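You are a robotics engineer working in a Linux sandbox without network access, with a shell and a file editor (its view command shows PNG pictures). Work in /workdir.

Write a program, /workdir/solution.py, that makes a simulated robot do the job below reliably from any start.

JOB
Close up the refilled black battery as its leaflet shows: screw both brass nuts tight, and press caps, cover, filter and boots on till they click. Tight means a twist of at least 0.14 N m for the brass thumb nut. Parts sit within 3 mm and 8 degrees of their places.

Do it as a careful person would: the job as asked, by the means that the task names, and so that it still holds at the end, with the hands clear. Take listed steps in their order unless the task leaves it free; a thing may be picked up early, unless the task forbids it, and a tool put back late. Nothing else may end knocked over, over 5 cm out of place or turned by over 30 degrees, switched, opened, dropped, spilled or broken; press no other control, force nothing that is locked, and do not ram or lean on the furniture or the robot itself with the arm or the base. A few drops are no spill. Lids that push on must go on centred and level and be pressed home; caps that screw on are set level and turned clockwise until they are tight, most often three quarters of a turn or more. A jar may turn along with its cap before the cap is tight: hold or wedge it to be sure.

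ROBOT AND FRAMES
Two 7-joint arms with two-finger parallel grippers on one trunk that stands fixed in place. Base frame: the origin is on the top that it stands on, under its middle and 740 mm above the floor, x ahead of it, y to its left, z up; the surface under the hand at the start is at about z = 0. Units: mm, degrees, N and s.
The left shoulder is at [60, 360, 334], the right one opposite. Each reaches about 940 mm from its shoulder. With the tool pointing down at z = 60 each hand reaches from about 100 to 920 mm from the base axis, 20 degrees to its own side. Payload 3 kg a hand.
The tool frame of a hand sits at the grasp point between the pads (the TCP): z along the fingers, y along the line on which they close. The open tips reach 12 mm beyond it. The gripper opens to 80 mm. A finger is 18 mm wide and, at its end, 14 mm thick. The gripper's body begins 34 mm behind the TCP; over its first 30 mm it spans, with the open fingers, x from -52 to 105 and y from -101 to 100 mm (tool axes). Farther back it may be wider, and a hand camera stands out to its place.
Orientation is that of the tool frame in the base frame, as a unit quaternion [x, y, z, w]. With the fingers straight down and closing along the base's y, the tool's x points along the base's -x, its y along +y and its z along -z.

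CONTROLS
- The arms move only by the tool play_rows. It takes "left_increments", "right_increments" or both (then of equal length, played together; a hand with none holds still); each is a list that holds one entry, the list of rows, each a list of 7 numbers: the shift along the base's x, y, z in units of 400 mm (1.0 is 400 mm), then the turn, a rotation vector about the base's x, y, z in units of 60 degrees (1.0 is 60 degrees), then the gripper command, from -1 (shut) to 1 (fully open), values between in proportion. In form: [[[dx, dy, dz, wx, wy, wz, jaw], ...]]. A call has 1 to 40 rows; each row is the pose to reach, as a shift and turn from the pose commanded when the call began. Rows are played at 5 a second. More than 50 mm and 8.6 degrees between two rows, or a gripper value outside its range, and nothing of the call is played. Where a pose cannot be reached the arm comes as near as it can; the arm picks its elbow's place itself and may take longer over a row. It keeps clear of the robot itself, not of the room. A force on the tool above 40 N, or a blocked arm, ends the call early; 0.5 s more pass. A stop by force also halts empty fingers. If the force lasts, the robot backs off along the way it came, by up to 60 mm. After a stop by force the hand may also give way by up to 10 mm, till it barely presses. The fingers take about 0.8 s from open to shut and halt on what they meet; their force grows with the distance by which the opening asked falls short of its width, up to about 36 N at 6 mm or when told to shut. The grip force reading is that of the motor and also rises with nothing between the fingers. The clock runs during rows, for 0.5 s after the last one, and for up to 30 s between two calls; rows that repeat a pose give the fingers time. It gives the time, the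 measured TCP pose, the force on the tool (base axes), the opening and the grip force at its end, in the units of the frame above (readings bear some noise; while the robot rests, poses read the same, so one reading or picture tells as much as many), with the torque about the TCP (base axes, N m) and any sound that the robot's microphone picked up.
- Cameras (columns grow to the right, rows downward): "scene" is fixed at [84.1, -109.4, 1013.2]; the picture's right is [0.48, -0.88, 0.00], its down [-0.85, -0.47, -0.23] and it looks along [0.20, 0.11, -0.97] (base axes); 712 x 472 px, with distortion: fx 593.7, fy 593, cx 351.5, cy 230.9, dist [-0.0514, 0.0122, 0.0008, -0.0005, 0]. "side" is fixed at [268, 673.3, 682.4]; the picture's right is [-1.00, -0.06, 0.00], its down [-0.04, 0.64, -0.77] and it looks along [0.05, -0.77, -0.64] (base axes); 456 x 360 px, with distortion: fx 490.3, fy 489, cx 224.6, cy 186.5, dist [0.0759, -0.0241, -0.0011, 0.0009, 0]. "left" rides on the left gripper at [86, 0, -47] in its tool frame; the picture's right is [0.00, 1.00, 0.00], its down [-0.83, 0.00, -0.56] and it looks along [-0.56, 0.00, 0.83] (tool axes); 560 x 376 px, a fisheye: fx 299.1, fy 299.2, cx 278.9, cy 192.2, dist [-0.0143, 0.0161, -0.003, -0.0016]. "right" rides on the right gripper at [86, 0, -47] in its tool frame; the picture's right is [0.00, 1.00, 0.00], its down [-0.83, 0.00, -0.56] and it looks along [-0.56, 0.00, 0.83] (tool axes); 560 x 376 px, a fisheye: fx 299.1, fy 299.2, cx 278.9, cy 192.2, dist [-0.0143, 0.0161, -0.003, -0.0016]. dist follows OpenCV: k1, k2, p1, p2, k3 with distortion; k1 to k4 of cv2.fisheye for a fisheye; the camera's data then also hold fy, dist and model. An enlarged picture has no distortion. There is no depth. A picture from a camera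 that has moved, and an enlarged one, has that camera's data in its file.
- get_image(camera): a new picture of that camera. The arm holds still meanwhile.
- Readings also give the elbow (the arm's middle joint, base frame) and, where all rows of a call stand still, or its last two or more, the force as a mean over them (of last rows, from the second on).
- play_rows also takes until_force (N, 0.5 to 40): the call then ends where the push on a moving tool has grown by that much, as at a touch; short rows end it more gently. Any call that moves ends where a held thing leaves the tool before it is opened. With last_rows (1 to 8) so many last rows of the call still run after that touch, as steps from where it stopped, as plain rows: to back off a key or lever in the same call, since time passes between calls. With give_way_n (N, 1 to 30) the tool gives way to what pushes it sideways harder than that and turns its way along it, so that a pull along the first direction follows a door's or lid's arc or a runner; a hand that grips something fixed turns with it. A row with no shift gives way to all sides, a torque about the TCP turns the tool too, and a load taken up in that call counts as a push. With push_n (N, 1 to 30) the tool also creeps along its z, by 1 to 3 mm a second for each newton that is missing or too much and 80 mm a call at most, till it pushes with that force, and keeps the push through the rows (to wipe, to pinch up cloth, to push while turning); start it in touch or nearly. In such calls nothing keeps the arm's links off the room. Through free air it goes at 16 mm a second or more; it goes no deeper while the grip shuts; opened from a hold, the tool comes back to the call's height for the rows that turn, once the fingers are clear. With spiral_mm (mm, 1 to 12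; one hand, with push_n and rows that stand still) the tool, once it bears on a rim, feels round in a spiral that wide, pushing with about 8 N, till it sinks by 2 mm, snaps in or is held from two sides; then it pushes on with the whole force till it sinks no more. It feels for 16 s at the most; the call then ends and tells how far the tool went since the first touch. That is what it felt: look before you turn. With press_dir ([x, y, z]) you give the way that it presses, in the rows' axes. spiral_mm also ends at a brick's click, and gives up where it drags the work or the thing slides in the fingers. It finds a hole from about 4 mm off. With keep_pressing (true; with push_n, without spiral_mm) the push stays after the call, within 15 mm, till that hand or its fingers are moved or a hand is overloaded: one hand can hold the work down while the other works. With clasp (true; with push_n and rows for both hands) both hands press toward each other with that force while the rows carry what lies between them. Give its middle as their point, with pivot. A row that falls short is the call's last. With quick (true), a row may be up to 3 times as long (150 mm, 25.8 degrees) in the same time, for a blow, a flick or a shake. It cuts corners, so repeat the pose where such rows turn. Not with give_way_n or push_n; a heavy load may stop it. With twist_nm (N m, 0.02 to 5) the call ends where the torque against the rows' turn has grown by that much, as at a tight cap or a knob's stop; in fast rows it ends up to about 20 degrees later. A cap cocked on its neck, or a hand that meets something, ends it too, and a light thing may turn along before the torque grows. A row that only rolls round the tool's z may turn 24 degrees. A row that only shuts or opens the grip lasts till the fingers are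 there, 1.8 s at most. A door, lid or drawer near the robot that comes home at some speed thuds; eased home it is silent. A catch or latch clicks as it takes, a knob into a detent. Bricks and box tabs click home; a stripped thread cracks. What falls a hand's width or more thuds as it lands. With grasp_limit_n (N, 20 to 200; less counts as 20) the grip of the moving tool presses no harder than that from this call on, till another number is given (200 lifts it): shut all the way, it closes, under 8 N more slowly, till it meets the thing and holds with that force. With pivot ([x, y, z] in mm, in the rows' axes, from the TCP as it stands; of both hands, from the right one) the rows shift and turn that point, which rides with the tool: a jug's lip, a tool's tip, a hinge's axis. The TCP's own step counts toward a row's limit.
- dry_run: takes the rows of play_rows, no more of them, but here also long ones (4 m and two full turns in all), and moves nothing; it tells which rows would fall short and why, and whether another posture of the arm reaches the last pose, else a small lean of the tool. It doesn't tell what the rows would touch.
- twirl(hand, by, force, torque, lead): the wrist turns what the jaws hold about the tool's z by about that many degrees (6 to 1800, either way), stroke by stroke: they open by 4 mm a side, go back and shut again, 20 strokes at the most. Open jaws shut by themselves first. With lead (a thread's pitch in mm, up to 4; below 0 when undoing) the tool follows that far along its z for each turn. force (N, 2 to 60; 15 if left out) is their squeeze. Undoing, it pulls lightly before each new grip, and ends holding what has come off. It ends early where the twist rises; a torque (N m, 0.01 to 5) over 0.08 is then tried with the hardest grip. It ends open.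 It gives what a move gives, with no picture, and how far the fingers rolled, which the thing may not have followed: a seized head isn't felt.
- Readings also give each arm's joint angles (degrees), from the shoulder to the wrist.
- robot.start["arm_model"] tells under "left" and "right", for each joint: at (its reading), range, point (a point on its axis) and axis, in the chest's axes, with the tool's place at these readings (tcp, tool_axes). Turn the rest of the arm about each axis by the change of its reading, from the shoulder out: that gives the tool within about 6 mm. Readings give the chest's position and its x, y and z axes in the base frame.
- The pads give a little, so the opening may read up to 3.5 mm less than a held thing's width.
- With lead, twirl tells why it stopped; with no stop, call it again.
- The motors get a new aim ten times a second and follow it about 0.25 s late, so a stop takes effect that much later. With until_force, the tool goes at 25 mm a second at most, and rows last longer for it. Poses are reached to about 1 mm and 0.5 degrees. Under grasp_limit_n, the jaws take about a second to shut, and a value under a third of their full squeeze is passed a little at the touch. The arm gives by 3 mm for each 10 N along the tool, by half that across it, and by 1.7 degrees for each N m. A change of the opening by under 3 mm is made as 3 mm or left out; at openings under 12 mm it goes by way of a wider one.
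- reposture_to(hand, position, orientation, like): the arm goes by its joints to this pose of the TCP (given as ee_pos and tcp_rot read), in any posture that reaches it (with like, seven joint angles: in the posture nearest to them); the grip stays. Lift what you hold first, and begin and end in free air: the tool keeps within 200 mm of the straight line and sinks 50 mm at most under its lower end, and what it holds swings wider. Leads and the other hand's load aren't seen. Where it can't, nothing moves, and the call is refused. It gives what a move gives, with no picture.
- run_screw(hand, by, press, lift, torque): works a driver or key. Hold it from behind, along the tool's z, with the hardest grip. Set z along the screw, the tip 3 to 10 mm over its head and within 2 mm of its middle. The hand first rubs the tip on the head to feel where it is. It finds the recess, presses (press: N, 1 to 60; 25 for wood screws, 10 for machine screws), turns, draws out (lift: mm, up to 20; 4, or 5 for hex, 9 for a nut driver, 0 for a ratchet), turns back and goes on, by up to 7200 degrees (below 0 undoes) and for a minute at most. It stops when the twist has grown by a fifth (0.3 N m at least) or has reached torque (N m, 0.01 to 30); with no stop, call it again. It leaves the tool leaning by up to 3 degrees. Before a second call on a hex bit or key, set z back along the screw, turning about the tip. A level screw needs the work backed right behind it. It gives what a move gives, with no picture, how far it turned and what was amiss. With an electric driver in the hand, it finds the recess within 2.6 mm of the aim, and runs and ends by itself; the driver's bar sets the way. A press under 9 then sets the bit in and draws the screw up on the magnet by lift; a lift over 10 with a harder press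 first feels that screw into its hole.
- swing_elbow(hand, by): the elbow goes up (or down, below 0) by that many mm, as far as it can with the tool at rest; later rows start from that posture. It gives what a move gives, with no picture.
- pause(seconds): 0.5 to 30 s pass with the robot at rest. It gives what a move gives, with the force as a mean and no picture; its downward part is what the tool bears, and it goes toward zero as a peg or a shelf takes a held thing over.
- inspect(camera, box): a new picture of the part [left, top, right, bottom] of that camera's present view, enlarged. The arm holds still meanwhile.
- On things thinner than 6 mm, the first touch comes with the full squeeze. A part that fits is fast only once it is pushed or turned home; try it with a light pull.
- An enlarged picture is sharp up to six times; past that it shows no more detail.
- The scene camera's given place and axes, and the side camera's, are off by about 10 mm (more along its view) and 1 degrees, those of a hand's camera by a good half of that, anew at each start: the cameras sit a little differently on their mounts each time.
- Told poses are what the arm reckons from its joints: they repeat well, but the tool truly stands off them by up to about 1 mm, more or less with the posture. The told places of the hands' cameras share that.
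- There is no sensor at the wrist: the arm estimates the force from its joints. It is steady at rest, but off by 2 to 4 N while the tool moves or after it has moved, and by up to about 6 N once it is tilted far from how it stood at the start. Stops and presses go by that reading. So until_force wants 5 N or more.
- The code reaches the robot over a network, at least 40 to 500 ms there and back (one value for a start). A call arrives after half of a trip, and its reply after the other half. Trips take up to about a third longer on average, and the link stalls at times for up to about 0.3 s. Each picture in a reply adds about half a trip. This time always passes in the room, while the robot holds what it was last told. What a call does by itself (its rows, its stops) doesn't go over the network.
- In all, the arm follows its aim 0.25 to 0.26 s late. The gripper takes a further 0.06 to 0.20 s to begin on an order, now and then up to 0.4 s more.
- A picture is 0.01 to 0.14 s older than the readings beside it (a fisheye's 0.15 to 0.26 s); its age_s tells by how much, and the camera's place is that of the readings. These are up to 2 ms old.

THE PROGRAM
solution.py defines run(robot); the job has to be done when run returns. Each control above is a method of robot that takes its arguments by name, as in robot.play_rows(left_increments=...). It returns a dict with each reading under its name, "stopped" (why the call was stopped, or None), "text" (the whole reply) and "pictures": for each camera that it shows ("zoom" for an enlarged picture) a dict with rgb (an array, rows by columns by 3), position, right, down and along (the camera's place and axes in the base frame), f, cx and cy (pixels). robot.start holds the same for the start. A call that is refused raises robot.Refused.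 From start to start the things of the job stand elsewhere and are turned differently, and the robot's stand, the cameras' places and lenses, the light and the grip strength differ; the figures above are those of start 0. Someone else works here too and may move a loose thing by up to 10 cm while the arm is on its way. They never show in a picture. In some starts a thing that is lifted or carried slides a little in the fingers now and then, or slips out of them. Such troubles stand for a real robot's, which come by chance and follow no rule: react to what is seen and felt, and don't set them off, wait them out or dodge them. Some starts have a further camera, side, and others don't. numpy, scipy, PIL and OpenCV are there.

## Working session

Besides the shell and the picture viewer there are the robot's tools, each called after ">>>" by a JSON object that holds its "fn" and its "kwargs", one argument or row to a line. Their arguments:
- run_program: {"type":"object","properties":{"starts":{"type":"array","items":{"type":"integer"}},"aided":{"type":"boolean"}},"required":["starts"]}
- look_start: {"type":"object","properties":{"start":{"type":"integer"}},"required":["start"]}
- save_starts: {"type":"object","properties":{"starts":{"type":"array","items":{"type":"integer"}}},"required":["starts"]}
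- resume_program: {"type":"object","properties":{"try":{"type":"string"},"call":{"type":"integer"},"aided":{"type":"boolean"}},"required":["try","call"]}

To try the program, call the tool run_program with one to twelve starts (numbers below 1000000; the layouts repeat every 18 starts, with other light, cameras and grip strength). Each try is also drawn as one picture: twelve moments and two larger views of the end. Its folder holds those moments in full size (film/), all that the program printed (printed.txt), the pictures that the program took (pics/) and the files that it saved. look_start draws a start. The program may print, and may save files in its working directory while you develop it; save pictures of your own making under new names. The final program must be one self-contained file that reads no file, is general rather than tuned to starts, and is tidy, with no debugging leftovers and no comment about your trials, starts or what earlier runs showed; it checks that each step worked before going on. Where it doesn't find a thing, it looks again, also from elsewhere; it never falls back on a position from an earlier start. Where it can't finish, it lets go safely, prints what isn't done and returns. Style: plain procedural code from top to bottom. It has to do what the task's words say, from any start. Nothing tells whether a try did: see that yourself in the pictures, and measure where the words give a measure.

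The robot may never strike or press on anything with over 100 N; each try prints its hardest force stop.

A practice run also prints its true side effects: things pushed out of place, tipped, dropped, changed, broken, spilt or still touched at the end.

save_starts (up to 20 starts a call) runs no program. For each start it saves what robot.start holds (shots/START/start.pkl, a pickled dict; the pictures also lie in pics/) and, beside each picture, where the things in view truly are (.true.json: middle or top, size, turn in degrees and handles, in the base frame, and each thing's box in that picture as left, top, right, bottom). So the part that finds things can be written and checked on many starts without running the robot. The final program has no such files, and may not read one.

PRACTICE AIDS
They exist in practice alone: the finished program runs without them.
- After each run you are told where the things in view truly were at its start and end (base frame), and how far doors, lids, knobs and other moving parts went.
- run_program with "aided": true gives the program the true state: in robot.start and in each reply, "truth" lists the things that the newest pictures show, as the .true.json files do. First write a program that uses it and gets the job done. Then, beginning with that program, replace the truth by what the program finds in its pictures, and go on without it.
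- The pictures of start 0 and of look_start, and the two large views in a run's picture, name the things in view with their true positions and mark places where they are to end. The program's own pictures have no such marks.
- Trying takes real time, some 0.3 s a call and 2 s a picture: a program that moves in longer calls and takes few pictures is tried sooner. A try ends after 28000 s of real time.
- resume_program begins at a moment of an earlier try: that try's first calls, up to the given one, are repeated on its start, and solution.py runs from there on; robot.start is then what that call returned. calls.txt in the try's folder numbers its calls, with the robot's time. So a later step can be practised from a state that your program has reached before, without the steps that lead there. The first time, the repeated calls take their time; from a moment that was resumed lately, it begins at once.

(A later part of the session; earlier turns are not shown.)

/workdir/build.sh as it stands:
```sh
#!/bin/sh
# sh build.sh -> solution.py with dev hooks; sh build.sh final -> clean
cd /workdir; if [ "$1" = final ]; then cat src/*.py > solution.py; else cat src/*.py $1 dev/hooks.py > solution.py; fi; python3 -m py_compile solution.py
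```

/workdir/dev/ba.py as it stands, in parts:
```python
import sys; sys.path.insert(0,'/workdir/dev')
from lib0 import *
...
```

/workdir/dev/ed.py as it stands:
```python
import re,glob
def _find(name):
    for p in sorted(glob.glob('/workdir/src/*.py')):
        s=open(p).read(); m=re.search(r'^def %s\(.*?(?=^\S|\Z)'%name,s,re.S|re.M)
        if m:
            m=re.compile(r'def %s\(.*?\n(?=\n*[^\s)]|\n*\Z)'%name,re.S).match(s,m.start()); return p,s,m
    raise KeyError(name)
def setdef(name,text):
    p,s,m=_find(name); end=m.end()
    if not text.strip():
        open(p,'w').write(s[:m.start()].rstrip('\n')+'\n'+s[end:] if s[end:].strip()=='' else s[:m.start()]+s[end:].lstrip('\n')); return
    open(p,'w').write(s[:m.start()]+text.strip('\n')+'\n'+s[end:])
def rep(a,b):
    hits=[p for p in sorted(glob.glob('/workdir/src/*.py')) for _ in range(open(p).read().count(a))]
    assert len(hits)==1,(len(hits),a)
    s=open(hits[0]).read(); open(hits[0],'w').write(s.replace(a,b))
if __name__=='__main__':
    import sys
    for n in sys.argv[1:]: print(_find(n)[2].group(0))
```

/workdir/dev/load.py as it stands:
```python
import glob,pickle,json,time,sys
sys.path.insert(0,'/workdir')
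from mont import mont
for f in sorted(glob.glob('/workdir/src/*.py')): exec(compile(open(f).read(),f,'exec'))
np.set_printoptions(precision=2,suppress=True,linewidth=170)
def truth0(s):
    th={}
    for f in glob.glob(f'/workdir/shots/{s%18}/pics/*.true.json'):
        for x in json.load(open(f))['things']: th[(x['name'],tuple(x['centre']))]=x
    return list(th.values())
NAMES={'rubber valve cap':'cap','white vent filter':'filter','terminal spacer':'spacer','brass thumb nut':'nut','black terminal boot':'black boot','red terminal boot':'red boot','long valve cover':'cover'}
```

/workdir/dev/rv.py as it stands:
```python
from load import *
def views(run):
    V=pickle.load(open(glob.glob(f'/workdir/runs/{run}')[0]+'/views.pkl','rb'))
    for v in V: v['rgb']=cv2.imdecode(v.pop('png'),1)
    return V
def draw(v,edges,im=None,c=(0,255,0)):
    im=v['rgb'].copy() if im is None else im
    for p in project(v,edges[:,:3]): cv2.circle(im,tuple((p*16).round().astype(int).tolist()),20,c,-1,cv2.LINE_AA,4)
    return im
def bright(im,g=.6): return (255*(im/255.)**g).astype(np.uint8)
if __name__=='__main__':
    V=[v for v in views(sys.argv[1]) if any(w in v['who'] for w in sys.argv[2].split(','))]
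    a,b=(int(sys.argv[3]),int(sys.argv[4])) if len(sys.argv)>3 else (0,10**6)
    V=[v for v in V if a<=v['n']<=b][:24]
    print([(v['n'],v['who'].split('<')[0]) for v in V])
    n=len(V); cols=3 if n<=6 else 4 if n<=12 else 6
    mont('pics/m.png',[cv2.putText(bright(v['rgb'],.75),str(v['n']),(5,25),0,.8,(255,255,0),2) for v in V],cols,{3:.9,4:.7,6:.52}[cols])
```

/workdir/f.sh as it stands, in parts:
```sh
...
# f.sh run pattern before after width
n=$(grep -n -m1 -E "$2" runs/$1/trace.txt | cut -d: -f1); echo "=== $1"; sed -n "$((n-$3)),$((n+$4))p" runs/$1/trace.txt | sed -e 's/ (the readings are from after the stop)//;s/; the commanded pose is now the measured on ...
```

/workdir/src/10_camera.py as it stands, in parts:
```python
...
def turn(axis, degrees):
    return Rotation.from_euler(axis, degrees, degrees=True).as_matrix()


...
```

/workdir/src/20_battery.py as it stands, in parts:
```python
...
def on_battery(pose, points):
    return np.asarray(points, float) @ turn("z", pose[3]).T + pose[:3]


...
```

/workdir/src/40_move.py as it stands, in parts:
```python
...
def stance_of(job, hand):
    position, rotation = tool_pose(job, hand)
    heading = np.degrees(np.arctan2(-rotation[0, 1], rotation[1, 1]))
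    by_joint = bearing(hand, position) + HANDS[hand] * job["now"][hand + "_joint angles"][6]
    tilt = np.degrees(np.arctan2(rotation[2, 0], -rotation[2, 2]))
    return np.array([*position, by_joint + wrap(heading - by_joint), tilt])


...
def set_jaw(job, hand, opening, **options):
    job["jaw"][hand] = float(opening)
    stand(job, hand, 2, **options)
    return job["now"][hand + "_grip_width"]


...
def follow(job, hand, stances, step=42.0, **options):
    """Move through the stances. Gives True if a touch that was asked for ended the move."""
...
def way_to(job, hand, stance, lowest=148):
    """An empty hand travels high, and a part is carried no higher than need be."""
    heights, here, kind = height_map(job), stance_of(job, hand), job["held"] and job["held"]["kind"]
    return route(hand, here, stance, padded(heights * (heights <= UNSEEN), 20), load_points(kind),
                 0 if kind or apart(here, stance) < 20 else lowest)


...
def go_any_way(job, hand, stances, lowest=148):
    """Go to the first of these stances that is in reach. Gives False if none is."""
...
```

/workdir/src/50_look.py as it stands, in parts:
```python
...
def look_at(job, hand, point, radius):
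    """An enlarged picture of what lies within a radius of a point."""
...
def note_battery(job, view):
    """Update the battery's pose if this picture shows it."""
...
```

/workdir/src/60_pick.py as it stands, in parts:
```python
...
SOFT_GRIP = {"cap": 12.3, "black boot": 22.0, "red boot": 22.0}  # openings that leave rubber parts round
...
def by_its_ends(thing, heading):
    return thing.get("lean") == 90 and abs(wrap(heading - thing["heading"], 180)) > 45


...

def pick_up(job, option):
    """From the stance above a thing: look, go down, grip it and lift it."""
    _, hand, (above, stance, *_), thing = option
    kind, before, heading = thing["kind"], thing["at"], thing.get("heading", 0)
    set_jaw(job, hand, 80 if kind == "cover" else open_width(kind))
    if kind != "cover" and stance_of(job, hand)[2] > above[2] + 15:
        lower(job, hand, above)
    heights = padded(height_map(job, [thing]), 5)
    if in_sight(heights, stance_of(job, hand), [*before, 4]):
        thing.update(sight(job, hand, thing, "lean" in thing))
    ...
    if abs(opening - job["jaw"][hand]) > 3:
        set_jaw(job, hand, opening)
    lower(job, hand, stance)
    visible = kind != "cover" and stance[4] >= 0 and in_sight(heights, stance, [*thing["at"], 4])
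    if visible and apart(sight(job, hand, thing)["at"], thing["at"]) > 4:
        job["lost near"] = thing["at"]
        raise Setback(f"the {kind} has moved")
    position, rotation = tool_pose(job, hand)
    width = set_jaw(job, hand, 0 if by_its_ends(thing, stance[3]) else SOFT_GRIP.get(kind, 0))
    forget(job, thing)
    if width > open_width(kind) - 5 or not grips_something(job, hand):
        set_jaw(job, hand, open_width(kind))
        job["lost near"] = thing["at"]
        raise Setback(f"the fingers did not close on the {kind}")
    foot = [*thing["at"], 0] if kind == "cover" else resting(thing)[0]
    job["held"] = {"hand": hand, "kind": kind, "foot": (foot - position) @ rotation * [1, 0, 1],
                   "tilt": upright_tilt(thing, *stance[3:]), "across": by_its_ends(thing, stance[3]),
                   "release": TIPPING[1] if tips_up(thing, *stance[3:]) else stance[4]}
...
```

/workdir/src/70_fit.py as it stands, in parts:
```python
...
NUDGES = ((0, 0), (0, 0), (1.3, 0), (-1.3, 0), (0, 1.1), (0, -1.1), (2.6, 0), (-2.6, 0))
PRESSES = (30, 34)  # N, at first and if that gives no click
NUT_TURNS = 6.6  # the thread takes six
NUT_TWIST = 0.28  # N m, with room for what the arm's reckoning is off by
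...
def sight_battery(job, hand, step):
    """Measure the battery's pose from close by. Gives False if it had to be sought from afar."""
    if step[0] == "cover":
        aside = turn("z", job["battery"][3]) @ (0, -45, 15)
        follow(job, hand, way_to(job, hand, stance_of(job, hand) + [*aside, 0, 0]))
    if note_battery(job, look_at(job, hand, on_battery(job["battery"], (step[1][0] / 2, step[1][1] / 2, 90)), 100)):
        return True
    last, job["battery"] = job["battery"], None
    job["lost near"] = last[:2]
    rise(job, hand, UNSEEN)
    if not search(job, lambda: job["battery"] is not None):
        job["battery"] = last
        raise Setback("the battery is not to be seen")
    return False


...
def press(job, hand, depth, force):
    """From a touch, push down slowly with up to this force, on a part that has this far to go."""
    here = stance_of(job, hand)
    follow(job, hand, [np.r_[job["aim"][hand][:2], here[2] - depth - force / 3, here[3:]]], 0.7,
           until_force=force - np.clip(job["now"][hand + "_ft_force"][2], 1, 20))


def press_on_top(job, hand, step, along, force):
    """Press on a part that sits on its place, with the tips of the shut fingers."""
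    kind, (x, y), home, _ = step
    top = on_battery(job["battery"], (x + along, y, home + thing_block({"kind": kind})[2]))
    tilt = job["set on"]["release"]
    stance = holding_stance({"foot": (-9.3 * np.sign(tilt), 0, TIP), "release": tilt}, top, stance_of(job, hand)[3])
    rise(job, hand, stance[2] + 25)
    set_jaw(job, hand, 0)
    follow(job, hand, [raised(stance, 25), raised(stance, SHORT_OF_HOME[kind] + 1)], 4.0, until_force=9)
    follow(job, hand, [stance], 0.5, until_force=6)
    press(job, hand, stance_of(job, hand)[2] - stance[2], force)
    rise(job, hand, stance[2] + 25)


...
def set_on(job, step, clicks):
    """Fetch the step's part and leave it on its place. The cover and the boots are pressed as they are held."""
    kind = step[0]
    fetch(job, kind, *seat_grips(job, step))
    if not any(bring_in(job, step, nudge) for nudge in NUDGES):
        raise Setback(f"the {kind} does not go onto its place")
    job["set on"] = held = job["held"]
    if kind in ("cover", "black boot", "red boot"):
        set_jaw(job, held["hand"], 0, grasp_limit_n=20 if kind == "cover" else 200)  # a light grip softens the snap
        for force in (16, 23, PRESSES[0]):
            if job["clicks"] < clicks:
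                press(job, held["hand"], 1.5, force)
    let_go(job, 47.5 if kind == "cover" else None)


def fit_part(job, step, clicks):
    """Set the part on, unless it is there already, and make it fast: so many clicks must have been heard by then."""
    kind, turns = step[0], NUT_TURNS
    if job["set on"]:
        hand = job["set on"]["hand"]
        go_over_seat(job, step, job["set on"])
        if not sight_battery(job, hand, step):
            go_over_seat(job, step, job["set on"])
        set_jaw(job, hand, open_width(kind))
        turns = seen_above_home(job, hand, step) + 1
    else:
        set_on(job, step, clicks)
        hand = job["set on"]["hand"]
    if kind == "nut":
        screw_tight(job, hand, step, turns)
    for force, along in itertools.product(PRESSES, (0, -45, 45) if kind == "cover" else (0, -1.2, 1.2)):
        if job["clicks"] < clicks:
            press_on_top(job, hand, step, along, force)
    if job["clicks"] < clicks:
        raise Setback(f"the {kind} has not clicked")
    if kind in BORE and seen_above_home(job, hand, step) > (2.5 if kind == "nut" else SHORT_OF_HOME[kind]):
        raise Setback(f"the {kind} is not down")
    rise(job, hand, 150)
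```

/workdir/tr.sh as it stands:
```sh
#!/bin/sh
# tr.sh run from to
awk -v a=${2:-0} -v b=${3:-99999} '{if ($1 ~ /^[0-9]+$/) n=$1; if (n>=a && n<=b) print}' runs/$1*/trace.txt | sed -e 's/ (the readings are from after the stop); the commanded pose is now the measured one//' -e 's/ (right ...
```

```bash
cd /workdir && python3 - <<'EOF'
import sys; sys.path.insert(0,'/workdir/dev')
from ed import *
rep('''PRESSES = (30, 34)  # N, at first and if that gives no click
''','''PRESSES = ((30, 30), (24, 34), (34, 34))  # the force aimed at and that to stop at: a brief, a lasting and a hard one
''')
setdef('press','''def press(job, hand, depth, force, limit):
    """From a touch, push down slowly with about this force, on a part that has this far to go."""
    here = stance_of(job, hand)
    follow(job, hand, [np.r_[job["aim"][hand][:2], here[2] - depth - force / 3, here[3:]]], 0.7,
           until_force=limit - np.clip(job["now"][hand + "_ft_force"][2], 1, 20))
''')
rep('def press_on_top(job, hand, step, along, force):','def press_on_top(job, hand, step, along, forces):')
rep('stance_of(job, hand)[2] - stance[2], force)','stance_of(job, hand)[2] - stance[2], *forces)')
rep('''        for force in (16, 23, PRESSES[0]):
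''','''        for force in (16, 23, 30):
''')
rep('press(job, held["hand"], 1.5, force)','press(job, held["hand"], 1.5, force, force)')
rep('for force, along in itertools.product(PRESSES','for forces, along in itertools.product(PRESSES')
rep('press_on_top(job, hand, step, along, force)','press_on_top(job, hand, step, along, forces)')
rep('''    width = set_jaw(job, hand, 0 if by_its_ends(thing, stance[3]) else SOFT_GRIP.get(kind, 0))
''','''    width = close_jaw(job, hand, 0 if by_its_ends(thing, stance[3]) else SOFT_GRIP.get(kind, 0))
''')
rep('''def pick_up(job, option):
''','''def close_jaw(job, hand, opening):
    """Grip a thing, and once more a little tighter if it is soft and the grip is weak. Gives the width."""
    width = set_jaw(job, hand, opening)
    if opening and job["now"][hand + "_grip_force"] < 2.3:
        set_jaw(job, hand, opening + 6)
        width = set_jaw(job, hand, opening - 0.9)
    return width


def pick_up(job, option):
''')
EOF
sh build.sh; awk 'length>120' src/*.py; S='s/ Tz [-0-9.]*//;s/, /,/g;s/ (the readings are from after the stop); the commanded pose is now the measured one//;s/ (right hand)//;s/ (left hand)//;s/stopped in //;s/the force on the tool passed its limit/LIMIT/'; grep -B62 "red boot does not go" runs/035_start108/trace.txt | sed -e "$S" | grep -v -e travel -e chose -e battery | cut -c1-130 | tail -22; grep -h -B2 "fell short of its aim" runs/035*/trace.txt | sed -e "$S" | cut -c1-200
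```

```text
  sight red boot [171.2  49.5] 0.89
798 1404.5 lower<pick_up  r [170.7,50.2,34.9] F [0.6,1.2,0.8] w 34.8 0.0  head pan,tilt: [6.8,67.2]
799 1406.4 lower<pick_up  r [171.0,50.3,25.6] F [-0.2,0.1,0.7] w 34.8 0.1  head pan,tilt: [6.8,67.2]
  sight red boot [171.4  49.5] 0.91
801 1408.0 pick_up<fetch  r [171.1,50.3,25.9] F [0.6,-0.1,1.8] w 22.6 2.6  head pan,tilt: [6.8,67.2]
802 1409.6 pick_up<fetch  r [170.7,49.9,65.8] F [1.2,-0.5,-1.2] w 22.6 3.1  head pan,tilt: [6.8,67.2]
!! red boot: the red boot does not go onto its place
  sight red boot [ 218.3 -275.3] 0.45
1063 1808.2 lower<pick_up  l [217.3,-265.6,80.4] F [-3.8,1.3,-3.4] w 34.8 0.1  left hand out of reach,approached as far as the arm can: row 3 (row 3: the arm would meet the robot's body; short by 6.0 
!! red boot: the arm fell short of its aim
--
108 152.3 bring_in<set_on  r [108.5,86.4,156.7] F [1.2,0.8,-0.3] w 12.9 2.2  
109 153.8 bring_in<set_on  r [108.1,86.5,142.9] F [1.0,-0.1,1.8] w 12.9 2.3  right hand out of reach,approached as far as the arm can: row 4 (row 4: the arm would meet the robot's body; short by 5.0 m
!! cap: the arm fell short of its aim
--
773 1583.6 travel<fetch  l [363.8,108.5,247.3] F [-0.5,-0.8,-1.0] w 27.1 0.2  
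774 1589.8 travel<fetch  l [94.4,-45.5,130.0] F [-0.2,-0.3,-1.4] w 27.1 0.1  left hand out of reach,approached as far as the arm can: row 19 (row 19: the arm would meet the robot's body; short by 9.0 
!! black boot: the arm fell short of its aim
--
657 1067.4 pick_up<move_part  r [79.4,-237.3,58.5] F [2.3,-3.0,-2.9] w 16.8 33.8  
659 1071.3 travel<put_down  r [135.2,-111.7,100.9] F [1.4,-3.2,-3.7] w 16.8 34.1  right hand out of reach,approached as far as the arm can: row 13 (row 13: the arm would meet the robot's body; short b
!! nut: the arm fell short of its aim
--
  sight red boot [ 158.5 -163.2] 0.75
828 1566.7 lower<pick_up  l [150.7,-162.6,54.3] F [0.5,0.7,1.9] w 35.5 0.0  left hand out of reach,approached as far as the arm can: row 9 (row 9: the arm would meet the robot's body; short by 8.0 mm 
!! red boot: the arm fell short of its aim
```

```bash
cd /workdir && ./tr.sh 035_start108 803 935 110 | sed -e 's/ F \[[^]]*\] Tz [-0-9.]*//;s/head pan.*//' | grep -v -e travel -e take_post -e lead_out | awk 'NR<=14||NR>=62' | head -44; python3 dev/rv.py 035_start108 sight_battery 803 822; python3 dev/ed.py open_battery_edges fit_battery
```

```text
  chose (2.9,'right',[281.0,-51.0,117.0,96.0,0.0],[34,-13,22,159,9,33,-48])
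808 1417.3 sight_battery<bring_in  r [280.0,-51.0,280.2] w 22.6 3.0  
  chose (0.4,'right',[340.0,36.0,393.0,34.0,34.0],[25,9,27,97,7,107,19])
  battery [304.31  11.51   0.64  96.27] 0.99 137
  chose (2.8,'right',[281.0,-52.0,118.0,96.0,0.0],[31,-14,25,159,10,34,-49])
818 1432.2 sight_battery<bring_in  r [280.8,-52.0,280.5] w 22.6 2.6  
  chose (0.4,'right',[340.0,35.0,393.0,34.0,34.0],[21,10,31,97,6,107,20])
  battery [304.71  11.41   0.6   96.29] 1.0 139
  chose (2.8,'right',[281.0,-52.0,118.0,96.0,0.0],[28,-14,28,159,11,33,-50])
828 1447.3 sight_battery<bring_in  r [280.9,-52.6,279.6] w 22.6 2.3  
  chose (0.4,'right',[340.0,35.0,393.0,34.0,34.0],[18,10,35,97,6,107,20])
  battery [304.62  11.55   0.47  96.28] 0.96 138
  chose (2.8,'right',[281.0,-52.0,118.0,96.0,0.0],[26,-14,31,159,13,34,-52])
838 1462.4 sight_battery<bring_in  r [280.7,-52.5,280.4] w 22.6 2.3  
923 1607.2 set_on  l [280.5,-51.5,117.0] w 24.9 34.8  
924 1610.0 press<set_on  l [280.5,-51.8,117.1] w 24.9 34.7  
925 1613.4 press<set_on  l [280.0,-51.6,115.8] w 24.9 35.1  
926 1614.7 let_go<set_on  l [280.2,-51.3,116.8] w 34.8 0.1  
928 1616.1   l [279.9,-50.8,150.6] w 34.8 0.1  
== STEP red boot True 10
!! The battery is closed up.
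cpu 104.644710103
[(806, 'sight_battery'), (816, 'sight_battery')]
def open_battery_edges(view, pose, fitted):
    """The battery's edges that neither it nor the parts on it hide from this camera."""
    edges = battery_edges()
    eye = (view["eye"] - pose[:3]) @ turn("z", pose[3])
    rays = edges[:, None, :3] + unit(eye - edges[:, :3])[:, None] * np.arange(2.0, 70.0, 1.5)[:, None]
    hidden = np.zeros(rays.shape[:2], bool)
    for x, y, length, width, top in battery_blocks(fitted):
        dx, dy = np.abs(rays[..., 0] - x), np.abs(rays[..., 1] - y)
        hidden |= ((dx < length) & (dy < width) if width else np.hypot(dx, dy) < length + 0.7) & (rays[..., 2] < top)
    return edges[~hidden.any(1)]

def fit_battery(view, guess, edges):
    """The battery's pose near the guess, and how well the picture bears it out."""
    pixel = np.linalg.norm(on_battery(guess, (0, 0, 90)) - view["eye"]) / view["f"]
    shifts = lattice(np.arange(-4, 4.1), np.arange(-4, 4.1), [0])
    tries = [(*best_shift(view, placed(edges, guess[:3], turn("z", heading)), shifts, max(1.0, 0.6 / pixel)), heading)
             for heading in guess[3] + np.arange(-3, 3.1)]
    shift, _, heading = max(tries, key=lambda item: item[1])
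    return fit_edges(lambda pose: [(view, placed(edges, pose[:3], turn("z", pose[3])))],
                     np.r_[guess[:3] + shift, heading], 3.0, (4, 3, 2, 2))
```

View /workdir/pics/m.png

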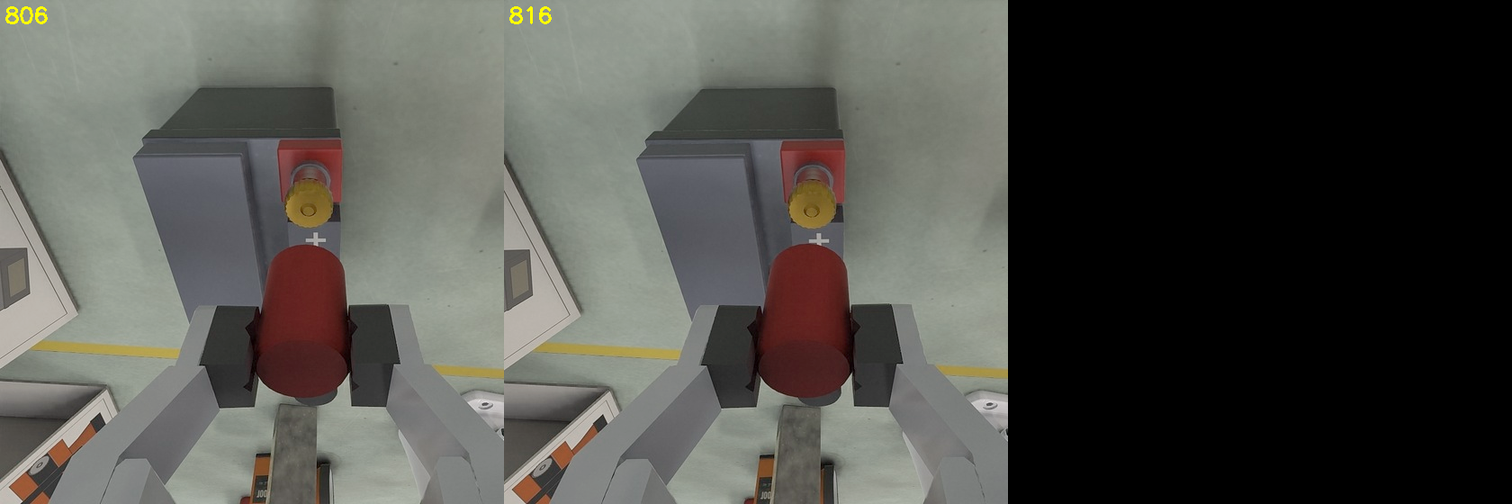

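```bash
cd /workdir && python3 - <<'EOF'
import sys; sys.path.insert(0,'/workdir/dev')
from ed import *
rep('''    if step[0] == "cover":
        aside = turn("z", job["battery"][3]) @ (0, -45, 15)
        follow(job, hand, way_to(job, hand, stance_of(job, hand) + [*aside, 0, 0]))
    if note_battery(job, look_at(job, hand, on_battery(job["battery"], (step[1][0] / 2, step[1][1] / 2, 90)), 100)):
        return True
''','''    here, middle = stance_of(job, hand), on_battery(job["battery"], (step[1][0] / 2, step[1][1] / 2, 90))
    for aside in (-45, 45) if step[0] == "cover" else (0, -45, 45):  # what the hand holds may hide the lid
        if aside:
            go_any_way(job, hand, [here + [*(turn("z", job["battery"][3]) @ (0, aside, 15)), 0, 0]])
        if note_battery(job, look_at(job, hand, middle, 100)):
            return True
''')
EOF
sh build.sh; awk 'length>120' src/*.py; cp -r src /workdir/dev/src_bak7
```

```text
(no output)
```

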